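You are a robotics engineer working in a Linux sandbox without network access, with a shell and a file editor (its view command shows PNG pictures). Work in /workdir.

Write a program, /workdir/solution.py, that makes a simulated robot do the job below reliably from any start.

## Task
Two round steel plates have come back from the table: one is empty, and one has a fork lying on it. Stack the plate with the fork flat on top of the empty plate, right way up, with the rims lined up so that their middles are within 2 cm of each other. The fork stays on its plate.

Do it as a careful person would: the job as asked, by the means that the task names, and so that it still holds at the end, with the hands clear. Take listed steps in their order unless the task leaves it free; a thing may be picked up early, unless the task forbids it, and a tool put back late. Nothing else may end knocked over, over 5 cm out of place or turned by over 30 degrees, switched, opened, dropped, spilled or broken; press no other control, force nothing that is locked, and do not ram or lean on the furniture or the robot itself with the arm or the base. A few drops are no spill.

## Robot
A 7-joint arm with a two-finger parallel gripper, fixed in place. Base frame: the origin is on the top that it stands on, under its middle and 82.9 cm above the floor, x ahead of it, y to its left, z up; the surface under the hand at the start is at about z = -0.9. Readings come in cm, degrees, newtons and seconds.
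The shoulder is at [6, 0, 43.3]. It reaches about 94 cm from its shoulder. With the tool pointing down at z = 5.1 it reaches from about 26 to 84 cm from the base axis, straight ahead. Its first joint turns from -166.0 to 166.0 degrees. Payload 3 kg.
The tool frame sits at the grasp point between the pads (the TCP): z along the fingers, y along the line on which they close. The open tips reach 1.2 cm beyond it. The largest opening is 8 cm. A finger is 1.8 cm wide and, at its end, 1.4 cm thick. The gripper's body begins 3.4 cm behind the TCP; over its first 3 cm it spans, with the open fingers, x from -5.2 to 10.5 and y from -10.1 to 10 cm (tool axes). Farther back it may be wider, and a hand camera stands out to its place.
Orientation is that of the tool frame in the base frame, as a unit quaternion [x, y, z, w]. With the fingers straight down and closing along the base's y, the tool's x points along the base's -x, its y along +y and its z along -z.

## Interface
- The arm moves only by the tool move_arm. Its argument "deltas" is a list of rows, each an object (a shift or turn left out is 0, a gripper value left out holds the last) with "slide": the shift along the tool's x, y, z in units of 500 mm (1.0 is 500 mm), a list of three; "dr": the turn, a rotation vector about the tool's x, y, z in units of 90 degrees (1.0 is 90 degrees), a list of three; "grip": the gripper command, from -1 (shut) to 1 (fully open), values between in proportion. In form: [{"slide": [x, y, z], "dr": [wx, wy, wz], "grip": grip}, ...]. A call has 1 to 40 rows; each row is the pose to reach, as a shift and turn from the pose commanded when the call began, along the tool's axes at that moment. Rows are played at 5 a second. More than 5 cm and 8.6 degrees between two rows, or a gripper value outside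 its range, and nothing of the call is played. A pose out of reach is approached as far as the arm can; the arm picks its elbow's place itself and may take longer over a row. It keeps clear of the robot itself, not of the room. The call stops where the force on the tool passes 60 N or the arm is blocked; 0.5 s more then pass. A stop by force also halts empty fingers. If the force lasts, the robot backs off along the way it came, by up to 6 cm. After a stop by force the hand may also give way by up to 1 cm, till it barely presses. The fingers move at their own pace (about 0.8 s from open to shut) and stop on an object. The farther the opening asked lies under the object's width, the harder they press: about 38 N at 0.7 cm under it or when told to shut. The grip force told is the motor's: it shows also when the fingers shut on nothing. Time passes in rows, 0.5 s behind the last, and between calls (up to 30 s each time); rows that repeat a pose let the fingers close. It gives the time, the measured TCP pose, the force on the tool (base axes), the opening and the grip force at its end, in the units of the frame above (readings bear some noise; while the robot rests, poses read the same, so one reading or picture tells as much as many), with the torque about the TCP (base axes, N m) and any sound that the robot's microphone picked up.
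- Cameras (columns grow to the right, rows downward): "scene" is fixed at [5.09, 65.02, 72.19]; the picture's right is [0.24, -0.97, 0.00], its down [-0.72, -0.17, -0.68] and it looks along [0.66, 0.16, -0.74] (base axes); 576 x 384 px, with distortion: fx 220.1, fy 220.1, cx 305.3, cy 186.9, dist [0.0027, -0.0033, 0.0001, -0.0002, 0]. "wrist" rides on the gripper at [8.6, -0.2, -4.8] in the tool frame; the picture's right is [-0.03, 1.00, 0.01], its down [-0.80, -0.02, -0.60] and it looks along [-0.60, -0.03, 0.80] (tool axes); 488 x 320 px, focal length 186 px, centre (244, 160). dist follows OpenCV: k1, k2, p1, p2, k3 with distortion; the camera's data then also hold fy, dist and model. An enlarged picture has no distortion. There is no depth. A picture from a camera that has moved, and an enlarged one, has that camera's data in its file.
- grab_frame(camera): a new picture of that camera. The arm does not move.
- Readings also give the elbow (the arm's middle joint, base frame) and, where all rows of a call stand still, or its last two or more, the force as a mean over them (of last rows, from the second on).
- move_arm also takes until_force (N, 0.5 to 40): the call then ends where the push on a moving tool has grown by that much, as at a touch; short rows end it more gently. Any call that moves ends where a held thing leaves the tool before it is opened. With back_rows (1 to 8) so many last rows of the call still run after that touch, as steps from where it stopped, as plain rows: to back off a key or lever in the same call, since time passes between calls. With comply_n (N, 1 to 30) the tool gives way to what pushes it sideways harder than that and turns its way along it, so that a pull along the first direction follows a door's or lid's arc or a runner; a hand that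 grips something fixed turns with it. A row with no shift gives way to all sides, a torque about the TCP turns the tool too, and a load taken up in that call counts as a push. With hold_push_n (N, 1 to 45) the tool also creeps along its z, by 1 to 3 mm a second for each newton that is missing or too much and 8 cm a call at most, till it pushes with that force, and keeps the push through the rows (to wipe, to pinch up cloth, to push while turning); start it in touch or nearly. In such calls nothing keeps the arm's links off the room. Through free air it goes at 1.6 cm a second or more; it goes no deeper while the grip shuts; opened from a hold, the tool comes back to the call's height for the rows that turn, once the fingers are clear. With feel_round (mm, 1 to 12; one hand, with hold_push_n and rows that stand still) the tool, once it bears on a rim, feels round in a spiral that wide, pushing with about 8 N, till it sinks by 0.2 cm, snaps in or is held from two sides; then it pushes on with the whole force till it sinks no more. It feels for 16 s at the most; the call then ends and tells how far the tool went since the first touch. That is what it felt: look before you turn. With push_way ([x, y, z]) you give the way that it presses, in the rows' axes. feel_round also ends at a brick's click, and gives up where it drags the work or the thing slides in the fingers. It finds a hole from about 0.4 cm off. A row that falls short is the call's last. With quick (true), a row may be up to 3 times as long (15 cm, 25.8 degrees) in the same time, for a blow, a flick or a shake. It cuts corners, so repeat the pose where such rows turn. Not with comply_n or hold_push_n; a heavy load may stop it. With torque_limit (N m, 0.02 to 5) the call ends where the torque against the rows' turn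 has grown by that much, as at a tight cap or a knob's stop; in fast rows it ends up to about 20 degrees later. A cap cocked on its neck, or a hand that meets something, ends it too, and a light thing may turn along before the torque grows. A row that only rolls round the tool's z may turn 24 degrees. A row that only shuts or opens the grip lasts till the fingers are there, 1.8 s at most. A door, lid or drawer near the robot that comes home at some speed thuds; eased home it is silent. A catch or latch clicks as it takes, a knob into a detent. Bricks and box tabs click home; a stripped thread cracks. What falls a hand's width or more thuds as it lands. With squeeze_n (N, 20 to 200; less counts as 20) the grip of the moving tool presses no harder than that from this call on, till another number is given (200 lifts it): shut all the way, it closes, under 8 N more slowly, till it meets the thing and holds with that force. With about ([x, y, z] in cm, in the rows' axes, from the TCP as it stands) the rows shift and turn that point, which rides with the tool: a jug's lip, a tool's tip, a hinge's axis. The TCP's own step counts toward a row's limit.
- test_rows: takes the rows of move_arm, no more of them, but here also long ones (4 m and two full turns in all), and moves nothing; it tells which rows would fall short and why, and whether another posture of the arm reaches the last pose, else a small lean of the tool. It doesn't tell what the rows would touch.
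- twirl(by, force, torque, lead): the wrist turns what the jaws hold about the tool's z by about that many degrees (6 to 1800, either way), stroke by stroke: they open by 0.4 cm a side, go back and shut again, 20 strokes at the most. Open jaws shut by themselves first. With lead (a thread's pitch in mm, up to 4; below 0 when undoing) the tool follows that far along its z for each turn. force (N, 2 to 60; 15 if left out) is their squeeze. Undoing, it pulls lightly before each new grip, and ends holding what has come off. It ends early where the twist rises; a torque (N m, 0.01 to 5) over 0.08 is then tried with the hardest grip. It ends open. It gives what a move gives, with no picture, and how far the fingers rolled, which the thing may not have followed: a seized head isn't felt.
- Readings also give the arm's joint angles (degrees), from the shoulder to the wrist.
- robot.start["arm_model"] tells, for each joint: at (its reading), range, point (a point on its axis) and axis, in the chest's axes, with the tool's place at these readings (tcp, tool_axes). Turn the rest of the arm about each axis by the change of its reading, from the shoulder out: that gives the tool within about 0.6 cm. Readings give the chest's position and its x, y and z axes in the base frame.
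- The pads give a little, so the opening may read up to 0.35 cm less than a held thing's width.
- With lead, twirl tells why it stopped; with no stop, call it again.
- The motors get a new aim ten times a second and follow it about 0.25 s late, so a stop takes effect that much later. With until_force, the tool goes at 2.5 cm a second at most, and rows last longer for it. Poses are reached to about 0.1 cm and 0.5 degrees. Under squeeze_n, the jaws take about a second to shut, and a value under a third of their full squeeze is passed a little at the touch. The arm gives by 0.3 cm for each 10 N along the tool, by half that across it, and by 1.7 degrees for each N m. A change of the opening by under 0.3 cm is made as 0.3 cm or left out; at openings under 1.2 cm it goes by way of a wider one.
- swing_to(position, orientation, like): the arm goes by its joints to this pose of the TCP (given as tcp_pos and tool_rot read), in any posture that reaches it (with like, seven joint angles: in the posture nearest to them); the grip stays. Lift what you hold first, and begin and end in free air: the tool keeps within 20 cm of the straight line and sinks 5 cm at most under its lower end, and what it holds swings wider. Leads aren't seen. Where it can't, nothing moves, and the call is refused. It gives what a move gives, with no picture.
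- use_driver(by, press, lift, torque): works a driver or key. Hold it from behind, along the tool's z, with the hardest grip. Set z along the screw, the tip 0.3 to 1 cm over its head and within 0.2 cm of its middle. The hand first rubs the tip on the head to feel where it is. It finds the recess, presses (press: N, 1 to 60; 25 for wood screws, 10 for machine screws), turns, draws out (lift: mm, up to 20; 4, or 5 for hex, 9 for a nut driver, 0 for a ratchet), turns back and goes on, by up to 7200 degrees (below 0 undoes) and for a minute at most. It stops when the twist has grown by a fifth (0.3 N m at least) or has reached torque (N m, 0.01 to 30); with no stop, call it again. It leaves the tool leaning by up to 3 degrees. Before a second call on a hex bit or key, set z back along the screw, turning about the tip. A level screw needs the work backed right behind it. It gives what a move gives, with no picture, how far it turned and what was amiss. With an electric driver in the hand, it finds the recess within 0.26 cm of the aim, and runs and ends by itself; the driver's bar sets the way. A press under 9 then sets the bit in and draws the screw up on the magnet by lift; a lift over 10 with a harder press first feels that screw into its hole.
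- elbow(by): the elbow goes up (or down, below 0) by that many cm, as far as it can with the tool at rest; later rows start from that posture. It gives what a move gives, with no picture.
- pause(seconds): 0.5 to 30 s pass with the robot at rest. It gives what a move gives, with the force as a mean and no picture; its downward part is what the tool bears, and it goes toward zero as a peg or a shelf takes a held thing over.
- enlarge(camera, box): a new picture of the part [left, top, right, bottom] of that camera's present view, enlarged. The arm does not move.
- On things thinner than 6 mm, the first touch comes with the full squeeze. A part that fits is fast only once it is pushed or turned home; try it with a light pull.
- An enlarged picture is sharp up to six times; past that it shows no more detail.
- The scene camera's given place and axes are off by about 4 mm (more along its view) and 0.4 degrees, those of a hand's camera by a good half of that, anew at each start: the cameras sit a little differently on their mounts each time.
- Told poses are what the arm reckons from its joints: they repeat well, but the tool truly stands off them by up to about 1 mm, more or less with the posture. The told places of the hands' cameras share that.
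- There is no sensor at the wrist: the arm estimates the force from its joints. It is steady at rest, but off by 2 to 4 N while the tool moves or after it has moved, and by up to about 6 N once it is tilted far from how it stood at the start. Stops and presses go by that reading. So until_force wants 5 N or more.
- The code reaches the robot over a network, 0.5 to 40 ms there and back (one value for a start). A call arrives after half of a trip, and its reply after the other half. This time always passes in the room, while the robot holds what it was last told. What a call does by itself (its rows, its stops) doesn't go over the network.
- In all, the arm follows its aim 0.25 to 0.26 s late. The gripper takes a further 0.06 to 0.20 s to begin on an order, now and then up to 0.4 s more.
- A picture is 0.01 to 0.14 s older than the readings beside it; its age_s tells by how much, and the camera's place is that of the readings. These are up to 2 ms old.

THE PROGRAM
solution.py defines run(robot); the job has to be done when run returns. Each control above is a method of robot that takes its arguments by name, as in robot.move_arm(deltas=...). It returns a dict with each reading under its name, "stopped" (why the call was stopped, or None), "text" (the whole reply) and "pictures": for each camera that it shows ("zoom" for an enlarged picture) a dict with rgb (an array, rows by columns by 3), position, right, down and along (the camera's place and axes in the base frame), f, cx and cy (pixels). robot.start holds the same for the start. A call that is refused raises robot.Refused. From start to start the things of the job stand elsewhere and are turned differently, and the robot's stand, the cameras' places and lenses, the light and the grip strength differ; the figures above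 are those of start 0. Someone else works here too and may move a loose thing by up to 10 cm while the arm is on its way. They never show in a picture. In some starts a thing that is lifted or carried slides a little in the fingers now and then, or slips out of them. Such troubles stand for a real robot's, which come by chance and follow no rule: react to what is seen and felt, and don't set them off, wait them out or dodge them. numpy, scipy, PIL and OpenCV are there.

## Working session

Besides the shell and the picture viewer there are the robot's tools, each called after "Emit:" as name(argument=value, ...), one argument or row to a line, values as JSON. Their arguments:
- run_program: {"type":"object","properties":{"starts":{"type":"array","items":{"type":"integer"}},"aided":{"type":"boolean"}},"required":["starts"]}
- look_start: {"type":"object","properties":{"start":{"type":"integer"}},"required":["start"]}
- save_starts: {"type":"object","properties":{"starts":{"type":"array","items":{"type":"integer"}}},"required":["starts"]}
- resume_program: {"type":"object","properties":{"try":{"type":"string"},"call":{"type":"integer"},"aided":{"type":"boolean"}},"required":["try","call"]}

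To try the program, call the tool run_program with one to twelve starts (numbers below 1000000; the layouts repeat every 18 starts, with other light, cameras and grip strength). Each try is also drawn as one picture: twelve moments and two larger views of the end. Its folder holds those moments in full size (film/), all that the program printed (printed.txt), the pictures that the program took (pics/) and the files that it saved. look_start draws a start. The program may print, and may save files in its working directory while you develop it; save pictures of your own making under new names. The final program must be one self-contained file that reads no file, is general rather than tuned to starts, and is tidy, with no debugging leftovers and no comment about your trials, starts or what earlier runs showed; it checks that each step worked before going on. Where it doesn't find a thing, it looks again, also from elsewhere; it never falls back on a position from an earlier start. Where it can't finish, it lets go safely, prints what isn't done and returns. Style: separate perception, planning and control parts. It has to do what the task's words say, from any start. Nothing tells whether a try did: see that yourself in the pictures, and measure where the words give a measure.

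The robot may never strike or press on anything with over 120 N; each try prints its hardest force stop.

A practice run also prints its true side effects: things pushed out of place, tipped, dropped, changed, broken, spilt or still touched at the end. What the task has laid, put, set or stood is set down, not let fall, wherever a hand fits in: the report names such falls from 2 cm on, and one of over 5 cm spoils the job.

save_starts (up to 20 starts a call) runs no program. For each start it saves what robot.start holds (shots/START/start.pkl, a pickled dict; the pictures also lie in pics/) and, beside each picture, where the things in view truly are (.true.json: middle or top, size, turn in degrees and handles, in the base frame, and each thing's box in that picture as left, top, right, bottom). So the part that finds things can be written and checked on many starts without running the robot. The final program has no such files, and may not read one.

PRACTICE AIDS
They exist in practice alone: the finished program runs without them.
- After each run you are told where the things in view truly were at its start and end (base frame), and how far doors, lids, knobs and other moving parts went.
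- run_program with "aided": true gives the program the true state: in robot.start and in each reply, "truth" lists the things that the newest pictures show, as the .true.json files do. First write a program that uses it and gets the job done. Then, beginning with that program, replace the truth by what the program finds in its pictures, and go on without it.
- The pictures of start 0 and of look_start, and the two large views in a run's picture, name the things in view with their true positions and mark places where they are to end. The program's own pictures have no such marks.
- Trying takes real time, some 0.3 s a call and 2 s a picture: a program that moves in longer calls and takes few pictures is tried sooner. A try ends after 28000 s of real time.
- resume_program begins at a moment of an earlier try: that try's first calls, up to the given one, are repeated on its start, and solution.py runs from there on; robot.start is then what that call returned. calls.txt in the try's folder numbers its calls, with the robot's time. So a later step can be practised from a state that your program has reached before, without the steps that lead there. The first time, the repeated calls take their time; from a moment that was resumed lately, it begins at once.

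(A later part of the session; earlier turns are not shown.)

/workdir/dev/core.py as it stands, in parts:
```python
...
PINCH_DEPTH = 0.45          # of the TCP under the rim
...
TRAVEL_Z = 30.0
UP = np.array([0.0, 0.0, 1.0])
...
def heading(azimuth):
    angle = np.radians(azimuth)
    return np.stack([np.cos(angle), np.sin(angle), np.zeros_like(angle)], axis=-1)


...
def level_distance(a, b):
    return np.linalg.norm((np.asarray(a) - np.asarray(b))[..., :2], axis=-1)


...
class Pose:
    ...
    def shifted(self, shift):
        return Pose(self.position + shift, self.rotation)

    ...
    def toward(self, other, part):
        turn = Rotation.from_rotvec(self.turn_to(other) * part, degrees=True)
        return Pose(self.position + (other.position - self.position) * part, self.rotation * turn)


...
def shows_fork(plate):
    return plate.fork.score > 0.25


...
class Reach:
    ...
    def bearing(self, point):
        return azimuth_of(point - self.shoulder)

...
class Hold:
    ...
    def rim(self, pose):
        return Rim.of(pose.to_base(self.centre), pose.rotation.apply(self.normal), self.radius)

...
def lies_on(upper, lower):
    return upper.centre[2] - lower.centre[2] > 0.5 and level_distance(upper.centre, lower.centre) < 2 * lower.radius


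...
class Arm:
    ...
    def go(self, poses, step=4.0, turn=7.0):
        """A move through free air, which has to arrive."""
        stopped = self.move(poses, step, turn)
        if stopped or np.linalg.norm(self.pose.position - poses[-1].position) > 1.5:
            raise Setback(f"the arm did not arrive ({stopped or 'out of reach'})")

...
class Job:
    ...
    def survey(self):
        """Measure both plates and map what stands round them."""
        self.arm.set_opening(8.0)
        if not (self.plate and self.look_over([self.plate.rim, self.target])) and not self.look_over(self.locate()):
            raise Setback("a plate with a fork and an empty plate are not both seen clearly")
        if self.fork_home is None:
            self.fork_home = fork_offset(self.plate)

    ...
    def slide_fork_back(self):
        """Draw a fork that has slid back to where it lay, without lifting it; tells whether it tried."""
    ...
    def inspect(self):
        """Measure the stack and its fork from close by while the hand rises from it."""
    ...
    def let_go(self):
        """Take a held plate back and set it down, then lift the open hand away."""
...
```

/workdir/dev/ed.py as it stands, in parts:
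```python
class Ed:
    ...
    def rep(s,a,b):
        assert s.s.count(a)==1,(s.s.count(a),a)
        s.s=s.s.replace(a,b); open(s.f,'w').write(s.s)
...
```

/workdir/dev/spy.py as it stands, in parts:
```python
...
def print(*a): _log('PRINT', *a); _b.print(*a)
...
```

```bash
cd /workdir && sed -n 520,830p dev/core.py
```

```text
        sure = (votes >= 2) & (level_distance(points, place) < 42)
        counter.append(points[sure & (points[:, 2] < counter_z + 0.8)])
        things.append(points[sure & (points[:, 2] > counter_z + 1.7) & edges])
    return without_strays(np.vstack(counter), 40), without_strays(np.vstack(things), 8)


def without_strays(points, least):
    """The points that have at least so many points within a cm or two."""
    points = points[np.abs(points).max(axis=1, initial=0) < 130]
    if not len(points):
        return points
    cells = tuple(np.round(points - points.min(axis=0)).astype(int).T)
    counts = np.zeros(np.max(cells, axis=1) + 1, np.float32)
    np.add.at(counts, cells, 1)
    return points[27 * ndimage.uniform_filter(counts, 3, mode="constant")[cells] > least - 0.5]


# ---------------------------------------------------------------- planning

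class Space:
    """How far places are from the things on the counter, and from the counter's edge."""

    def __init__(self, counter, things, rims, counter_z):
        centres = np.array([rim.centre for rim in rims])
        self.origin = np.r_[centres[:, :2].min(axis=0) - 45, counter_z]
        shape = np.r_[np.ptp(centres[:, :2], axis=0) + 90, 36].astype(int)
        for rim in rims:
            own = (level_distance(things, rim.centre) < rim.radius + 1.8) & (things[:, 2] < rim.centre[2] + 0.9)
            things = things[~own]
        cells = np.round(things - self.origin).astype(int)
        cells = cells[((cells[:, :2] >= 0) & (cells[:, :2] < shape[:2])).all(axis=1)]
        tops = np.full(shape[:2], -1)
        np.maximum.at(tops, (cells[:, 0], cells[:, 1]), cells[:, 2])
        tops[tops > 12] = shape[2]      # the tops of tall things are not seen well
        grid = np.moveaxis(np.indices(shape), 0, -1) + self.origin
        solid = (np.arange(shape[2]) <= tops[..., None]) | ((grid >= MOUNT[0]) & (grid <= MOUNT[1])).all(axis=-1)
        self.distances = ndimage.distance_transform_edt(~solid)
        borne = np.vstack([counter] + [Rim.of(rim.centre, UP, rim.radius / 2).points() for rim in rims])
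        top = np.zeros(shape[:2], np.uint8)
        cv2.fillPoly(top, [cv2.convexHull(np.round(borne - self.origin)[:, [1, 0]].astype(np.int32, order="C"))], 1)
        self.insets = ndimage.distance_transform_edt(top) - ndimage.distance_transform_edt(1 - top)

    def clearance(self, points):
        return ndimage.map_coordinates(self.distances, np.moveaxis(points - self.origin, -1, 0), order=1, mode="nearest")

    def inset(self, points):
        return ndimage.map_coordinates(self.insets, np.moveaxis(points - self.origin, -1, 0)[:2], order=1, mode="nearest")


class Reach:
    """How far the arm has to stretch for a pose."""

    def __init__(self, start):
        model = start["arm_model"]
        shoulder, elbow, wrist, flange = np.array(model["point"])[[1, 3, 5, 6]]
        axis = unit(model["axis"][6])
        self.shoulder = np.array(start["chest position"]) + shoulder @ np.array(start["chest axes"])
        self.longest = np.linalg.norm(elbow - shoulder) + np.linalg.norm(wrist - elbow)
        self.hand_length = abs((np.array(model["tcp"]) - wrist) @ axis)
        self.wrist_offset = np.linalg.norm(np.cross(flange - wrist, axis))

    def bearing(self, point):
        return azimuth_of(point - self.shoulder)

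    def strain(self, pose):
        """Zero in the middle of the range, growing steeply toward a straight or a folded arm."""
        x, y, z = pose.to_tool(self.shoulder)
        stretch = np.hypot(np.hypot(x, y) - self.wrist_offset, z + self.hand_length)
        return shortfall(self.longest - stretch, 5) * 12 + shortfall(stretch - 22, 16) * 12


def shortfall(values, wanted):
    """Zero for values that are large enough, one for zero, and more below it."""
    return np.maximum(1 - np.asarray(values) / wanted, 0) ** 2


class Hold:
    """How the plate sits in the hand."""

    def __init__(self, pose, rim):
        self.radius = rim.radius
        self.centre = pose.to_tool(rim.centre)
        self.normal = pose.rotation.inv().apply(rim.normal)
        levelled = turn_about(np.cross(rim.normal, UP), rim.tilt) * pose.rotation
        self.level_rotation = turn_about(UP, -azimuth_of(-levelled.apply(self.centre))) * levelled

    @classmethod
    def by_wall(cls, radius, depth=PINCH_DEPTH):
        """The hold in which the pads lie flat on the wall."""
        rim = Rim.of(np.zeros(3), UP, radius)
        return cls(pinch_pose(rim, 0.0, depth), rim)

    def rim(self, pose):
        return Rim.of(pose.to_base(self.centre), pose.rotation.apply(self.normal), self.radius)

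    def pose(self, centre, side, dip=0.0):
        """The pose for the rim's middle here, the hand at azimuth side, the far edge down by dip."""
        rotation = turn_about(UP, side) * turn_about([0, -1, 0], dip) * self.level_rotation
        return Pose(centre - rotation.apply(self.centre), rotation)


def look_pose(reach, bearing, out, aside, pitch):
    """The hand camera high over the counter, its axis about pitch ahead of straight down."""
    rotation = turn_about(UP, bearing) * turn_about([0, 1, 0], 213 - pitch)
    camera = np.r_[reach.shoulder[:2], 38] + heading(bearing) * out + heading(bearing + 90) * aside
    return Pose(camera - rotation.apply(CAMERA_ON_TOOL), rotation)


def survey_poses(reach, place):
    """Three poses from which the hand camera sees a plate and what is round it."""
    distance = level_distance(place, reach.shoulder)
    out = np.clip(distance - 16, 32, 58)
    pitch = np.degrees(np.arctan2(distance - out, 36)) + 8
    return [look_pose(reach, reach.bearing(place), out + ahead, aside, pitch)
            for ahead, aside in ((-3, -4), (3, 0), (-3, 5))]


def pinch_pose(rim, side, depth=PINCH_DEPTH):
    """The fingers astride the wall at this azimuth, the hand's body clear of the counter."""
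    outward = unit(heading(side) - (heading(side) @ rim.normal) * rim.normal)
    lean = np.radians(min(LEAN, LEAN + 3 + np.degrees(np.arcsin(outward[2]))))
    z = -rim.normal * np.cos(lean) - outward * np.sin(lean)
    y = outward * np.cos(lean) - rim.normal * np.sin(lean)
    position = rim.centre + outward * (rim.radius - PINCH_INSET) + z * depth
    return Pose(position, Rotation.from_matrix(np.c_[np.cross(y, z), y, z]))


def pinch_depth(rim, side, other):
    """How deep the fingers can go at this azimuth without meeting the other plate or the counter."""
    pose = pinch_pose(rim, side, 0)
    x, y, z = pose.to_tool(other.points()).T
    under = (abs(x) < 1.5) & (y > -0.4) & (y < OPENING / 2 + 1.8)
    depth = min(PINCH_DEPTH, z[under].min(initial=np.inf) - TIP - 0.2)
    if lies_on(rim, other):
        depth = min(depth, pose.to_base(TIP_CORNERS)[:, 2].min() - other.foot().centre[2] - 0.3)
    return depth


def open_sides(reach, place):
    """Azimuths round a plate between which the wrist can roll without meeting its stop."""
    return reach.bearing(place) + np.arange(0.0, 271.0, 5.0)


def side_cost(space, reach, pose):
    """How cramped or strained the hand is at a pose and on the way down to it."""
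    points = pose.to_base(HAND_POINTS) + np.arange(0, TRAVEL_Z, 3)[:, None, None] * UP
    return 20 * shortfall(space.clearance(points).min(), 5) + reach.strain(pose)


def plan_sides(space, reach, plate, target):
    """Pairs of azimuths at which to take the plate and to set it down, the best first."""
    picks, puts = open_sides(reach, plate.rim.centre), open_sides(reach, target.centre)
    seated = Rim.of(target.centre + SEAT_LIFT * UP, UP, plate.rim.radius)
    put_costs = np.array([side_cost(space, reach, pinch_pose(seated, side)) for side in puts])
    fork = plate.fork.middle + np.linspace(-0.55, 0.55, 23)[:, None] * FORK_LENGTH * heading(plate.fork.azimuth)
    options = []
    for side in picks:
        depth = pinch_depth(plate.rim, side, target)
        pose = pinch_pose(plate.rim, side, depth)
        from_fork = level_distance(fork, pose.to_base([0, -1.8, TIP])).min()
        cost = side_cost(space, reach, pose) + 15 * shortfall(from_fork - 2, 4) + 8 * (PINCH_DEPTH - depth)
        totals = put_costs + ((puts - side) / 45) ** 2
        if depth >= LEAST_DEPTH and max(cost, put_costs[totals.argmin()]) < 15:
            options.append((cost + totals.min(), side, puts[totals.argmin()]))
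    return [(pick, put) for _, pick, put in sorted(options)]


def carry_height(centres, target, lift):
    """The carried rim's height: low over the counter, clear of the other plate when near it."""
    gap = level_distance(centres, target.centre) - 2 * target.radius
    return target.centre[2] + np.interp(gap, [3, 8], [max(lift, PASS_LIFT), lift])


def plan_route(space, hold, start, target, sides):
    """Stations (rim's middle, hand's azimuth) of a smooth way to above the target.

    The way stays over the counter and goes round things rather than over them,
    so that a plate that slips has little way to fall.
    """
    span = level_distance(start, target.centre)
    pulls = np.vstack([heading(np.arange(0, 360, 30.0) + azimuth_of(target.centre - start)) * span * size
                       for size in (0.25, 0.5)])
    t = np.linspace(0, 1, 21)[:, None]
    routes = ((1 - t) ** 3 * start + 3 * t * (1 - t) ** 2 * (start + pulls[:, None, None])
              + 3 * t ** 2 * (1 - t) * (target.centre + pulls[None, :, None]) + t ** 3 * target.centre)
    routes = routes.reshape(-1, len(t), 3)
    steps = np.diff(routes[..., :2], axis=1)
    way_costs = (0.05 * np.linalg.norm(steps, axis=2).sum(axis=1) + 0.3 * (np.diff(steps, axis=1) ** 2).sum(axis=(1, 2))
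                 + 10 * shortfall(space.inset(routes), 9).sum(axis=1))
    rim = Rim.of(np.zeros(3), UP, hold.radius)
    foot = rim.foot().points()[::4]
    plate = np.vstack([rim.points()[::4], foot, foot[::2] * [0.65, 0.65, 1], foot[::5] * [0.3, 0.3, 1]])
    options = []
    for lift in (LOW_LIFT, PASS_LIFT, 7.0, 12.0):
        routes[..., 2] = np.maximum(carry_height(routes, target, lift), start[2])
        plate_gaps = space.clearance(routes[:, :, None] + plate).min(axis=2)
        for pace in (1.0, 0.6, 1.8):
            azimuths = sides[0] + (sides[1] - sides[0]) * t[:, 0] ** pace
            hands = np.array([hold.pose(np.zeros(3), side).to_base(HAND_POINTS) for side in azimuths])
            hand_gaps = space.clearance(routes[:, :, None] + hands).min(axis=2)
            costs = way_costs + 4 * (shortfall(plate_gaps, 4) + shortfall(hand_gaps, 4)).sum(axis=1)
            gaps = np.minimum(plate_gaps, hand_gaps)
            costs[gaps.min(axis=1) < min(1.2, gaps[0, 0] - 0.3, gaps[0, -1] - 0.3)] = np.inf
            if np.isfinite(costs.min()):
                options.append((costs.min() + 0.2 * abs(pace - 1), routes[costs.argmin()].copy(), azimuths))
        if options:
            _, centres, azimuths = min(options, key=lambda option: option[0])
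            return list(zip(centres, azimuths))
    raise Setback("there is no clear way to the empty plate")


def seating_poses(hold, target, side):
    """Far edge into the lower plate first, so that the walls line up, then level and down."""
    steps = ((0.7, 1.7, 3.0), (0.7, 0.8, 3.0), (0.0, 0.55, 3.0), (-0.1, 0.35, 1.0), (0.0, 0.2, 0.0), (0.0, -0.05, 0.0))
    return [hold.pose(target.centre + heading(side) * back + UP * (SEAT_LIFT + height), side, dip)
            for back, height, dip in steps]


def plan_fork_slides(space, reach, plate, offset):
    """Pairs of poses, the best first, that slide the fork by its neck to this far from the plate's middle."""
    rim, fork = plate
    outward = (fork.middle - rim.centre) * [1, 1, 0]
    shift = unit(outward) * offset - outward
    sides = open_sides(reach, rim.centre)
    options = []
    for side, tip, roll in product((fork.azimuth - 90, fork.azimuth + 90), range(-24, 25, 6), range(-12, 13, 4)):
        rotation = Rotation.from_euler("ZYX", [side - 90, 180 + tip, roll], degrees=True)
        position = fork.middle - rotation.apply([0, 0, TIP])
        position[2] = rim.centre[2] - FORK_DEPTH - rotation.apply(TIP_CORNERS)[:, 2].min()
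        ends = [Pose(position, rotation), Pose(position + shift, rotation)]
        cost = max(side_cost(space, reach, end) for end in ends) + (tip / 15) ** 2 + (roll / 6) ** 2
        clear_of_rim = ends[0].to_base(BODY_POINTS)[:, 2].min() > rim.centre[2] + 0.6
        if cost < 15 and clear_of_rim and (side - sides[0]) % 360 <= sides[-1] - sides[0]:
            options.append((cost, ends))
    return [ends for _, ends in sorted(options, key=lambda option: option[0])]


def lies_on(upper, lower):
    return upper.centre[2] - lower.centre[2] > 0.5 and level_distance(upper.centre, lower.centre) < 2 * lower.radius


def is_stacked(upper, lower):
    return (lies_on(upper, lower) and upper.centre[2] - lower.centre[2] < PLATE_HEIGHT + 0.5
            and upper.tilt < FLAT_WITHIN and level_distance(upper.centre, lower.centre) < CENTRED_WITHIN)


# ----------------------------------------------------------------- control

class Arm:
    """The robot's moves and cameras, in poses of the base frame."""

    def __init__(self, robot):
        self.robot = robot
        self.state = robot.start

    @property
    def pose(self):
        return Pose(self.state["tcp_pos"], Rotation.from_quat(self.state["tool_rot"]))

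    @property
    def grips_wall(self):
        return WALL_IN_GRIP[0] < self.state["opening"] < WALL_IN_GRIP[1]

    def look(self, camera="wrist"):
        view = View(self.robot.grab_frame(camera=camera)["pictures"][camera])
        return view.without_hand(self.pose, self.state["opening"]) if camera == "wrist" else view

    def rows(self, poses):
        here = self.pose
        return [{"slide": (here.to_tool(pose.position) / 50).tolist(), "dr": (here.turn_to(pose) / 90).tolist()}
                for pose in poses]

    def can_reach(self, poses):
        return "every row is in reach" in self.robot.test_rows(deltas=self.rows(poses))["text"]

    def move(self, poses, step=4.0, turn=7.0, **options):
        """Go through the poses, easing in and out, by at most step and turn a row.

        Returns why the robot stopped on the way, or None.
        """
        poses = [self.pose] + list(poses)
        lengths = [max(np.linalg.norm(b.position - a.position) / step, np.linalg.norm(a.turn_to(b)) / turn, 1e-3)
                   for a, b in zip(poses, poses[1:])]
        marks = np.r_[0, np.cumsum(lengths)]
        count = int(np.ceil(marks[-1])) + 2
        speeds = np.minimum(np.minimum(np.arange(1, count + 1), np.arange(count, 0, -1)), 3)
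        way = []
        for place in np.interp(np.cumsum(speeds) / speeds.sum() * marks[-1], marks, np.arange(len(poses))):
            k = min(int(place), len(poses) - 2)
            way.append(poses[k].toward(poses[k + 1], place - k))
        for first in range(0, len(way), 40):
            self.state = self.robot.move_arm(deltas=self.rows(way[first:first + 40]), **options)
            if self.state["stopped"]:
                return self.state["stopped"]
        return None

    def go(self, poses, step=4.0, turn=7.0):
        """A move through free air, which has to arrive."""
        stopped = self.move(poses, step, turn)
        if stopped or np.linalg.norm(self.pose.position - poses[-1].position) > 1.5:
            raise Setback(f"the arm did not arrive ({stopped or 'out of reach'})")

    def feel(self, poses):
        """A slow move that ends at a touch; tells whether there was one."""
        return bool(self.move(poses, step=0.3, turn=1.0, until_force=TOUCH))

    def set_opening(self, width):
        self.state = self.robot.move_arm(deltas=[{"grip": width / 4 - 1}])

    def raise_elbow(self):
        with suppress(self.robot.Refused):
```

```bash
cd /workdir && sed -n 830,1130p dev/core.py; cat dev/spy.py; cat dev/drop.py
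```

```text
        with suppress(self.robot.Refused):
            self.state = self.robot.elbow(by=30)


class Job:
    """The steps of the job, each of which checks what it did."""

    def __init__(self, robot):
        self.robot = robot
        self.arm = Arm(robot)
        self.reach = Reach(robot.start)
        self.plate = None       # the plate with the fork
        self.target = None      # the empty plate's rim
        self.space = None
        self.hold = None
        self.trail = []         # the stations that the held plate has passed
        self.pick_side = self.put_side = None
        self.radius_spread = 0.3
        self.fork_home = None   # how far from its plate's middle the fork lay at first
        self.fork_slides_left = 3

    def run(self):
        for _ in range(ATTEMPTS):
            try:
                self.stack()
                self.report()
                return
            except (Setback, self.robot.Refused) as setback:
                print(f"Setback: {setback}.")
                self.let_go()
        print("Not done: the plate with the fork is not stacked flat on the empty plate.")

    def stack(self):
        """Do what is left of the job, from wherever the plates lie now."""
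        self.survey()
        if not lies_on(self.plate.rim, self.target) and self.slide_fork_back():
            self.survey()
        if level_distance(self.plate.rim.centre, self.target.centre) < 2:
            self.inspect()
        if not is_stacked(self.plate.rim, self.target):
            self.choose_sides()
            self.pick()
            self.carry()
            self.seat()
            self.inspect()
        while is_stacked(self.plate.rim, self.target) and self.slide_fork_back():
            self.inspect()
        if not is_stacked(self.plate.rim, self.target):
            raise Setback("the plate does not lie flat and centred")

    def report(self):
        apart = level_distance(self.plate.rim.centre, self.target.centre)
        print(f"The plates are stacked: middles {apart:.1f} cm apart, tilt {self.plate.rim.tilt:.1f} degrees.")
        if not shows_fork(self.plate):
            print("Not done: the fork is not seen on its plate.")
        elif self.fork_has_slid():
            print("The fork is on its plate, but has slid toward the wall.")

    def travel(self, pose):
        """Up, across above everything on the counter, and to the pose."""
        ends = (self.arm.pose, pose)
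        self.arm.go([end.shifted(UP * max(TRAVEL_Z - end.position[2], 0)) for end in ends] + [pose])

    def locate(self):
        """Rough rims of both plates, looking from further places until two views agree on each."""
        views = [self.arm.look("scene"), self.arm.look()]
        agreed, suggested = agreed_places(views)
        bearing = self.reach.bearing((agreed + suggested + [self.arm.pose.position])[0])
        for turn in (0, 22, -22, 44, -44, 66, -66):
            if len(agreed) >= 2:
                break
            self.travel(look_pose(self.reach, np.clip(bearing + turn, -60, 90), 28, 0, 25))
            views += [self.arm.look("scene"), self.arm.look()]
            agreed, _ = agreed_places(views)
        if len(agreed) < 2:
            raise Setback("two plates are not in sight")
        return [Rim.of(place) for place in agreed[:2]]

    def survey(self):
        """Measure both plates and map what stands round them."""
        self.arm.set_opening(8.0)
        if not (self.plate and self.look_over([self.plate.rim, self.target])) and not self.look_over(self.locate()):
            raise Setback("a plate with a fork and an empty plate are not both seen clearly")
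        if self.fork_home is None:
            self.fork_home = fork_offset(self.plate)

    def look_over(self, expected):
        """Look down on each expected plate; tells whether both plates were made out."""
        sightings, looks = [], []
        for aim in sorted(expected, key=lambda rim: -level_distance(rim.centre, self.reach.shoulder)):
            views = []
            for pose in survey_poses(self.reach, aim.centre):
                self.travel(pose)
                views.append(self.arm.look())
            self.arm.raise_elbow()
            found = measure_plates(views, expected, self.radius_spread)
            looks.append((views, aim.centre, [plate.rim for plate in found]))
            sightings += [(level_distance(plate.rim.centre, aim.centre), plate) for plate in found]
        plates = []
        for _, plate in sorted(sightings, key=lambda sighting: sighting[0]):
            if len(plates) < 2 and all(level_distance(plate.rim.centre, known.rim.centre) > 3 for known in plates):
                plates.append(plate)
        plates.sort(key=lambda plate: -plate.fork.score)
        if len(plates) == 2 and shows_fork(plates[0]) and plates[0].fork.score > 1.5 * plates[1].fork.score:
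            self.target = Rim.of(plates[1].rim.centre, UP, plates[1].rim.radius)
        elif not (len(plates) == 1 and self.target and lies_on(plates[0].rim, self.target)):
            return False
        self.plate = plates[0]
        counter_z = self.target.centre[2] - PLATE_HEIGHT
        rims = [self.plate.rim, self.target]
        counter, things = zip(*(map_surroundings(views, place, rims + seen, counter_z) for views, place, seen in looks))
        self.space = Space(np.vstack(counter), np.vstack(things), rims, counter_z)
        return True

    def fork_has_slid(self):
        return shows_fork(self.plate) and fork_offset(self.plate) > self.fork_home + FORK_WITHIN

    def slide_fork_back(self):
        """Draw a fork that has slid back to where it lay, without lifting it; tells whether it tried."""
        if not (self.fork_has_slid() and self.fork_slides_left):
            return False
        for begin, end in plan_fork_slides(self.space, self.reach, self.plate, self.fork_home)[:8]:
            if self.arm.can_reach([begin.shifted(25 * UP), begin, end]):
                self.fork_slides_left -= 1
                self.arm.set_opening(OPENING)
                self.travel(begin.shifted(3.5 * UP))
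                if self.arm.feel([begin]):
                    self.arm.go([self.arm.pose.shifted(0.2 * UP)])
                self.arm.set_opening(0.0)
                if self.arm.state["opening"] > WALL_IN_GRIP[0]:
                    self.arm.feel([self.arm.pose.shifted(end.position - begin.position)])
                self.arm.set_opening(OPENING)
                self.arm.go([self.arm.pose.shifted(4 * UP)], step=1.0)
                return True
        return False

    def choose_sides(self):
        rim = self.plate.rim
        for pick, put in plan_sides(self.space, self.reach, self.plate, self.target)[:15]:
            grasp = pinch_pose(rim, pick)
            seated = Hold.by_wall(rim.radius).pose(self.target.centre + SEAT_LIFT * UP, put)
            if self.arm.can_reach([grasp.shifted(25 * UP), grasp, seated.shifted(3 * UP), seated]):
                self.pick_side, self.put_side = pick, put
                return
        raise Setback("the hand has no clear place within reach at the plates")

    def pick(self):
        """Come down on the wall, looking twice on the way, and pinch it."""
        rim, side, views = self.plate.rim, self.pick_side, []
        self.arm.set_opening(OPENING)
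        self.travel(pinch_pose(rim, side).shifted(12 * UP))
        rim = self.look_again(views, rim)
        self.arm.go([pinch_pose(rim, side).backed(3.5)], step=3.0)
        rim = self.look_again(views, rim)
        grasp = pinch_pose(rim, side, pinch_depth(rim, side, self.target))
        touched = self.arm.feel([grasp])
        if touched and self.arm.pose.to_tool(grasp.position)[2] > 0.4:
            touched = self.arm.feel([grasp])
        if touched:
            self.arm.go([self.arm.pose.backed(0.1)])
        depth = pinch_pose(rim, side, 0).to_tool(self.arm.pose.position)[2]
        if depth < LEAST_DEPTH - 0.15:
            raise Setback("the fingers met something before they were astride the wall")
        self.arm.set_opening(0.0)
        if not self.arm.grips_wall:
            raise Setback("the fingers did not close on the plate's wall")
        self.note_close_look(rim)
        self.hold, self.trail = Hold.by_wall(rim.radius, depth), []

    def look_again(self, views, rim):
        """The rim refined by one more picture, which has to show it where it was."""
        views.append(self.arm.look())
        fit = search_near(views, rim, 0.3, 0.3, 0.7, self.radius_spread / 3)
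        if judge_rim(views[-1:], fit.rim).score < 0.55 or np.linalg.norm(fit.rim.centre - rim.centre) > 1.5:
            raise Setback("the plate with the fork is no longer where it was")
        return fit.rim

    def note_close_look(self, rim):
        """Keep the rim as seen from close by; a like plate on the same counter shares its size and height."""
        self.plate, self.radius_spread = self.plate._replace(rim=rim), FIXED
        if (not lies_on(rim, self.target) and abs(rim.radius / self.target.radius - 1) < 0.025
                and abs(rim.centre[2] - self.target.centre[2]) < 0.9):
            self.target = Rim.of(np.r_[self.target.centre[:2], rim.centre[2]], UP, rim.radius)

    def check_hold(self):
        """Measure how the plate hangs in the fingers now; returns the picture."""
        view = self.arm.look()
        fit = measure_held(view, self.arm.pose, self.hold.rim(self.arm.pose))
        if fit.score < 0.55:
            raise Setback("the plate is not seen clearly in the hand")
        self.hold = Hold(self.arm.pose, fit.rim)
        return view

    def check_target(self):
        if has_moved(self.arm.look("scene").without_plate(self.hold.rim(self.arm.pose)), self.target):
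            raise Setback("the empty plate is no longer where it was")

    def bring(self, stations, step=2.0):
        """Move the held plate, level, through the stations."""
        poses = [self.hold.pose(centre, side) for centre, side in stations]
        stopped = self.arm.move(poses, step, turn=4.0)
        if not self.arm.grips_wall:
            raise Setback("the plate slipped out of the fingers")
        misses = [np.linalg.norm(pose.position - self.arm.pose.position) for pose in poses]
        self.trail += stations[:int(np.argmin(misses)) + 1]
        if stopped or misses[-1] > 1.0:
            raise Setback(f"the plate did not get where it was to go ({stopped or 'out of reach'})")

    def level_at(self, height, side):
        """Look at the held plate and level it at this height until it is seen so; returns its station."""
        for _ in range(4):
            self.check_hold()
            held = self.hold.rim(self.arm.pose)
            side += (azimuth_of(self.arm.pose.position - held.centre) - side + 180) % 360 - 180
            station = np.r_[held.centre[:2], height], side
            if held.tilt < 2.5 and abs(held.centre[2] - height) < 0.7:
                return station
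            self.bring([station], step=0.7)
        raise Setback("the plate does not stay level in the fingers")

    def carry(self):
        """Lift the plate and bring it over the empty one, looking again before the rims cross."""
        rim = self.plate.rim
        height = max(carry_height(rim.centre, self.target, LOW_LIFT), rim.points()[:, 2].max() + 0.8)
        self.bring([(np.r_[rim.centre[:2], height], self.pick_side)], step=0.7)
        centre, side = self.level_at(height, self.pick_side)
        self.check_target()
        route = plan_route(self.space, self.hold, centre, self.target, (side, self.put_side))
        apart = [level_distance(place, self.target.centre) > 2 * self.target.radius + 1 for place, _ in route]
        crossing = apart.index(False)
        self.trail = []
        if crossing > 1:
            self.bring(route[:crossing])
            centre, side = route[crossing - 1]
            self.level_at(centre[2], side)
        self.bring(route[crossing:])

    def seat(self):
        """Line the rims up by sight, lower the plate into the other, and open the fingers."""
        for attempt in range(5):
            view = self.check_hold()
            held = self.hold.rim(self.arm.pose)
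            fit = measure_lower([view], held, self.target, 0.3 if attempt else 1.2)
            if fit.score < 0.6 or fit.seen < 0.08:
                raise Setback("the empty plate is not seen under the held one")
            self.target = fit.rim
            if attempt and level_distance(held.centre, self.target.centre) < 0.5 and held.tilt < 2:
                break
            self.bring([(self.target.centre + HOVER_LIFT * UP, self.put_side)], step=0.7)
        poses = seating_poses(self.hold, self.target, self.put_side)
        self.arm.move(poses, step=0.3, turn=1.0, until_force=1.5 * TOUCH)
        if not self.arm.grips_wall:
            raise Setback("the plate slipped out of the fingers")
        if self.hold.rim(self.arm.pose).centre[2] > self.target.centre[2] + PLATE_HEIGHT + 0.4:
            raise Setback("the plate was stopped above the empty one")
        self.plate, self.hold = self.plate._replace(rim=self.hold.rim(self.arm.pose)), None
        self.arm.set_opening(RELEASE_OPENING)
        self.arm.go([self.arm.pose.backed(4)], step=0.8)

    def inspect(self):
        """Measure the stack and its fork from close by while the hand rises from it."""
        seated = Rim.of(self.target.centre + SEAT_LIFT * UP, UP, self.plate.rim.radius)
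        close = pinch_pose(seated, self.put_side).backed(4)
        if np.linalg.norm(close.position - self.arm.pose.position) > 3:
            self.arm.set_opening(RELEASE_OPENING)
            self.travel(close)
        views = [self.arm.look()]
        for _ in range(2):
            self.arm.go([self.arm.pose.shifted(8 * UP)])
            views.append(self.arm.look())
        upper = search_plate(views, seated, 0.5, 0.3, 3.5, FIXED)
        lower = measure_lower(views, upper.rim, self.target, 0.4)
        if upper.score < 0.55:
            raise Setback("the plate is not seen where it was set down")
        if lower.score > 0.6 and lower.seen > 0.05:
            self.target = lower.rim
        self.plate = Plate(upper.rim, find_fork(views[1:], upper.rim))

    def let_go(self):
        """Take a held plate back and set it down, then lift the open hand away."""
        if self.hold and self.arm.grips_wall and self.trail:
            self.arm.move([self.hold.pose(*station) for station in reversed(self.trail)], step=2.0, turn=4.0)
        if self.hold and self.arm.grips_wall:
            above_counter = self.hold.rim(self.arm.pose).centre[2] - self.target.centre[2]
            self.arm.feel([self.arm.pose.shifted(-(above_counter + 0.5) * UP)])
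        if self.hold:
            centre = self.hold.rim(self.arm.pose).centre
            landed = Rim.of(np.r_[centre[:2], self.target.centre[2] + 0.8], UP, self.hold.radius)
            self.plate, self.hold = self.plate._replace(rim=landed), None
        if self.arm.state["opening"] < RELEASE_OPENING - 0.3:
            self.arm.set_opening(RELEASE_OPENING)
        if self.arm.pose.position[2] < TRAVEL_Z - 5:
            self.arm.move([self.arm.pose.backed(4)], step=1.0)
            self.arm.move([self.arm.pose.shifted((TRAVEL_Z - self.arm.pose.position[2]) * UP)])


def run(robot):
    Job(robot).run()


# ======== practice wrapper
import pickle as _pk, builtins as _b, traceback as _tb, time as _time
np.set_printoptions(precision=2, suppress=True, linewidth=200)
_L = []; _P = []; _T = {}
def _log(*a): _L.append(' '.join(str(x) for x in a))
def print(*a): _log('PRINT', *a); _b.print(*a)
def _up(r):
    if 'truth' not in r: return
    pl = [t for t in r['truth'] if t['name'] == 'steel plate']
    if len(pl) == 2:
        if 'a' not in _T: pl.sort(key=lambda t: np.hypot(*t['centre'][:2]))
        else:
            d = lambda x, y: np.linalg.norm(np.subtract(x['centre'], y['centre']) * [1, 1, 4]) + abs((x['yaw'] - y['yaw'] + 180) % 360 - 180) / 5
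            if d(pl[0], _T['b']) < d(pl[1], _T['b']): pl = pl[::-1]
        _T['a'], _T['b'] = pl
    elif len(pl) == 1 and 'a' in _T:
        x = pl[0]; b = _T['b']
        _T['b' if abs(x['centre'][2] - b['centre'][2]) < 0.15 and level_distance(x['centre'], b['centre']) < 12 else 'a'] = x
    for t in r['truth']:
        if t['name'] == 'fork': _T['f'] = t
        elif t['name'] in ('small steel bowl', 'tea strainer', 'sponge', 'tea pan', 'dish cloth', 'blender jug', 'blender lid', 'kitchen spray bottle', 'rice cooker lid'):
            o = _T.get(t['name'])
            if o and (level_distance(o['centre'], t['centre']) > 0.15 or abs(o.get('yaw', 0) - t.get('yaw', 0)) > 1): print('MOVED', t['name'], o['centre'], t['centre'])
            _T[t['name']] = t
def _tr(): return ' | '.join('%s %s %d %d' % (k, _T[k]['centre'], _T[k]['yaw'], _T[k]['tilt']) for k in 'abf' if k in _T and 'yaw' in _T[k])
class _Spy:
    def __init__(s, r): s.r = r; s.start = r.start; s.Refused = r.Refused; s.st = r.start; _up(r.start); _log('start', _tr())
    def move_arm(s, **k):
        r = s.st = s.r.move_arm(**k); _up(r)
        _log('move n%d t%.1f' % (len(k['deltas']), r['time']), r['tcp_pos'], 'F', r['wrist_force'], 'op', r['opening'], 'J', np.round(r['joint angles']).astype(int), (r['stopped'] or '')[:70], '\n        ', _tr()); return r
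    def elbow(s, **k):
        try: r = s.st = s.r.elbow(**k)
        except s.Refused as x: _log('elbow refused', x); raise
        _log('elbow t%.1f' % r['time'], r['tcp_pos'], np.round(r['joint angles']).astype(int), r['stopped']); return r
    def test_rows(s, **k):
        r = s.r.test_rows(**k); _log('test', r['text'][:300]); return r
    def grab_frame(s, camera):
        r = s.r.grab_frame(camera=camera); _up(r)
        _P.append(dict(camera=camera, pic=dict(r['pictures'][camera]), state={k: v for k, v in s.st.items() if k not in ('pictures', 'truth')}, T=dict(_T), who=[f.name for f in _tb.extract_stack()[-5:-2]]))
        _log('pic', len(_P) - 1, camera, _P[-1]['who']); return r
def _err(rim, k):
    if k not in _T: return '%s tilt %.1f r %.2f' % (rim.centre, rim.tilt, rim.radius)
    return 'err%s %s tilt %.1f/%d r %.2f' % (k, rim.centre - 1.2 * rim.normal - _T[k]['centre'], rim.tilt, _T[k]['tilt'], rim.radius)
def _nearest(rim): return min('ab', key=lambda k: np.linalg.norm(rim.centre - 1.2 * rim.normal - _T[k]['centre'])) if 'a' in _T else 'a'
def _wrap(name, show, owner=None):
    f = getattr(owner, name) if owner else globals()[name]
    def g(*a, **k):
        t = _time.process_time(); o = f(*a, **k); _log('##', name, '%.1fs' % (_time.process_time() - t), show(o, a)); return o
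    if owner: setattr(owner, name, g)
    else: globals()[name] = g
_wrap('measure_held', lambda o, a: _err(o.rim, 'a') + ' q %.2f depth %.2f' % (o.score, (o.rim.centre - a[1].position) @ o.rim.normal))
_wrap('measure_lower', lambda o, a: _err(o.rim, 'b') + ' q %.2f seen %.2f' % (o.score, o.seen))
_wrap('measure_plates', lambda o, a: [_err(p.rim, _nearest(p.rim)) + ' fork %.2f' % p.fork.score for p in o])
_wrap('plan_sides', lambda o, a: np.array(o[:2]).ravel())
_wrap('plan_route', lambda o, a: np.array([np.r_[c, s] for c, s in o[::5]]).round(0).tolist())
_wrap('look_again', lambda o, a: _err(o, 'a'), Job)
_wrap('report', lambda o, a: _err(a[0].plate.rim, 'a') + ' fork %.2f' % a[0].plate.fork.score, Job)
_run = run
def run(robot):
    try: _run(_Spy(robot))
    except Exception: _log(_tb.format_exc()); _b.print(_tb.format_exc()[-600:])
    if 'a' in _T:
        print('TRUE', np.subtract(_T['a']['centre'], _T['b']['centre']), 'tilt', _T['a']['tilt'], 'fork', np.subtract(_T['f']['centre'], _T['a']['centre']))
    open('log.txt', 'w').write('\n'.join(_L) + '\n')
    _pk.dump(dict(P=_P, start={k: v for k, v in robot.start.items() if k != 'pictures'}), open('data.pkl', 'wb'))

_bring = Job.bring
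_DROPS = {}
def _dropping(self, stations, step=2.0):
    if 'D' not in _DROPS:
        _DROPS['D'] = np.random.default_rng(int(self.robot.start['pictures']['scene']['rgb'].sum())).uniform(*_RANGE)
    d = [level_distance(c, self.target.centre) for c, _ in stations]
    if not _DROPS.get('done') and len(stations) > 1 and min(d) < _DROPS['D']:
        _DROPS['done'] = True
        k = [x < _DROPS['D'] for x in d].index(True)
        last = stations[k]
        if k: u = (d[k - 1] - _DROPS['D']) / (d[k - 1] - d[k]); last = (stations[k - 1][0] * (1 - u) + stations[k][0] * u, stations[k][1])
        _bring(self, stations[:k] + [last], step)
        self.arm.set_opening(1.3); self.arm.set_opening(0)
        print('DROP %.1f' % _DROPS['D'], _tr(), self.arm.state['opening'])
        return _bring(self, stations[k:] if self.arm.grips_wall else [last], step)
    return _bring(self, stations, step)
Job.bring = _dropping
```

```bash
cd /workdir/dev && cat > e20.py <<'EOF'
from ed import *
e=Ed()
e.rep('''def pinch_pose(rim, side, depth=PINCH_DEPTH):''','''def overhead_way(reach, begin, end):
    """Poses that lead up, round the shoulder above everything on the counter, and to the end."""
    first, last = (pose.shifted(UP * max(TRAVEL_Z - pose.position[2], 0)) for pose in (begin, end))
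    nearest = min(level_distance(pose.position, reach.shoulder) for pose in (first, last))
    way = []
    for part in np.linspace(0, 1, 9):
        pose = first.toward(last, part)
        too_near = max(nearest - level_distance(pose.position, reach.shoulder), 0)
        way.append(pose.shifted(heading(reach.bearing(pose.position)) * too_near))
    return way + [end]


def pinch_pose(rim, side, depth=PINCH_DEPTH):''')
e.rep('''        """Up, across above everything on the counter, and to the pose."""
        ends = (self.arm.pose, pose)
        self.arm.go([end.shifted(UP * max(TRAVEL_Z - end.position[2], 0)) for end in ends] + [pose])
''','''        self.arm.go(overhead_way(self.reach, self.arm.pose, pose))
''')
e.rep('''        if not lies_on(self.plate.rim, self.target) and self.slide_fork_back():
            self.survey()
        if level_distance(self.plate.rim.centre, self.target.centre) < 2:
            self.inspect()
''','''        if covers(self.plate.rim, self.target):
            self.inspect()
        elif not lies_on(self.plate.rim, self.target) and self.slide_fork_back():
            self.survey()
''')
e.rep('''        elif not (len(plates) == 1 and self.target and lies_on(plates[0].rim, self.target)):
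            return False
''','''        elif len(plates) != 1 or self.put_side is None:
            return False
        elif not (covers(plates[0].rim, self.target) and shows_fork(plates[0]) or lies_on(plates[0].rim, self.target)):
            return False
''')
e.rep('''def is_stacked(upper, lower):''','''def covers(upper, lower):
    return level_distance(upper.centre, lower.centre) < 2


def is_stacked(upper, lower):''')
e.rep('''                self.let_go()
        print("Not done''','''                with suppress(self.robot.Refused):
                    self.let_go()
        print("Not done''')
EOF
cat ed.py; python3 e20.py && python3 -c "import core" && cd .. && (cat dev/core.py dev/spy.py dev/drop.py; echo "_RANGE=(1,24)") > solution.py && grep -n "def covers" -A3 dev/core.py; ls runs | tail -8
```

```text
class Ed:
    def __init__(s,f='/workdir/dev/core.py'): s.f=f; s.s=open(f).read()
    def rep(s,a,b):
        assert s.s.count(a)==1,(s.s.count(a),a)
        s.s=s.s.replace(a,b); open(s.f,'w').write(s.s)
    def between(s,a,b,new):
        i=s.s.index(a);j=s.s.index(b,i); s.s=s.s[:i]+new+s.s[j:]; open(s.f,'w').write(s.s)
773:def covers(upper, lower):
774-    return level_distance(upper.centre, lower.centre) < 2
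775-
776-
009_start13
009_start16
009_start17
010_start19
010_start28
010_start30
010_start32
010_start34
```

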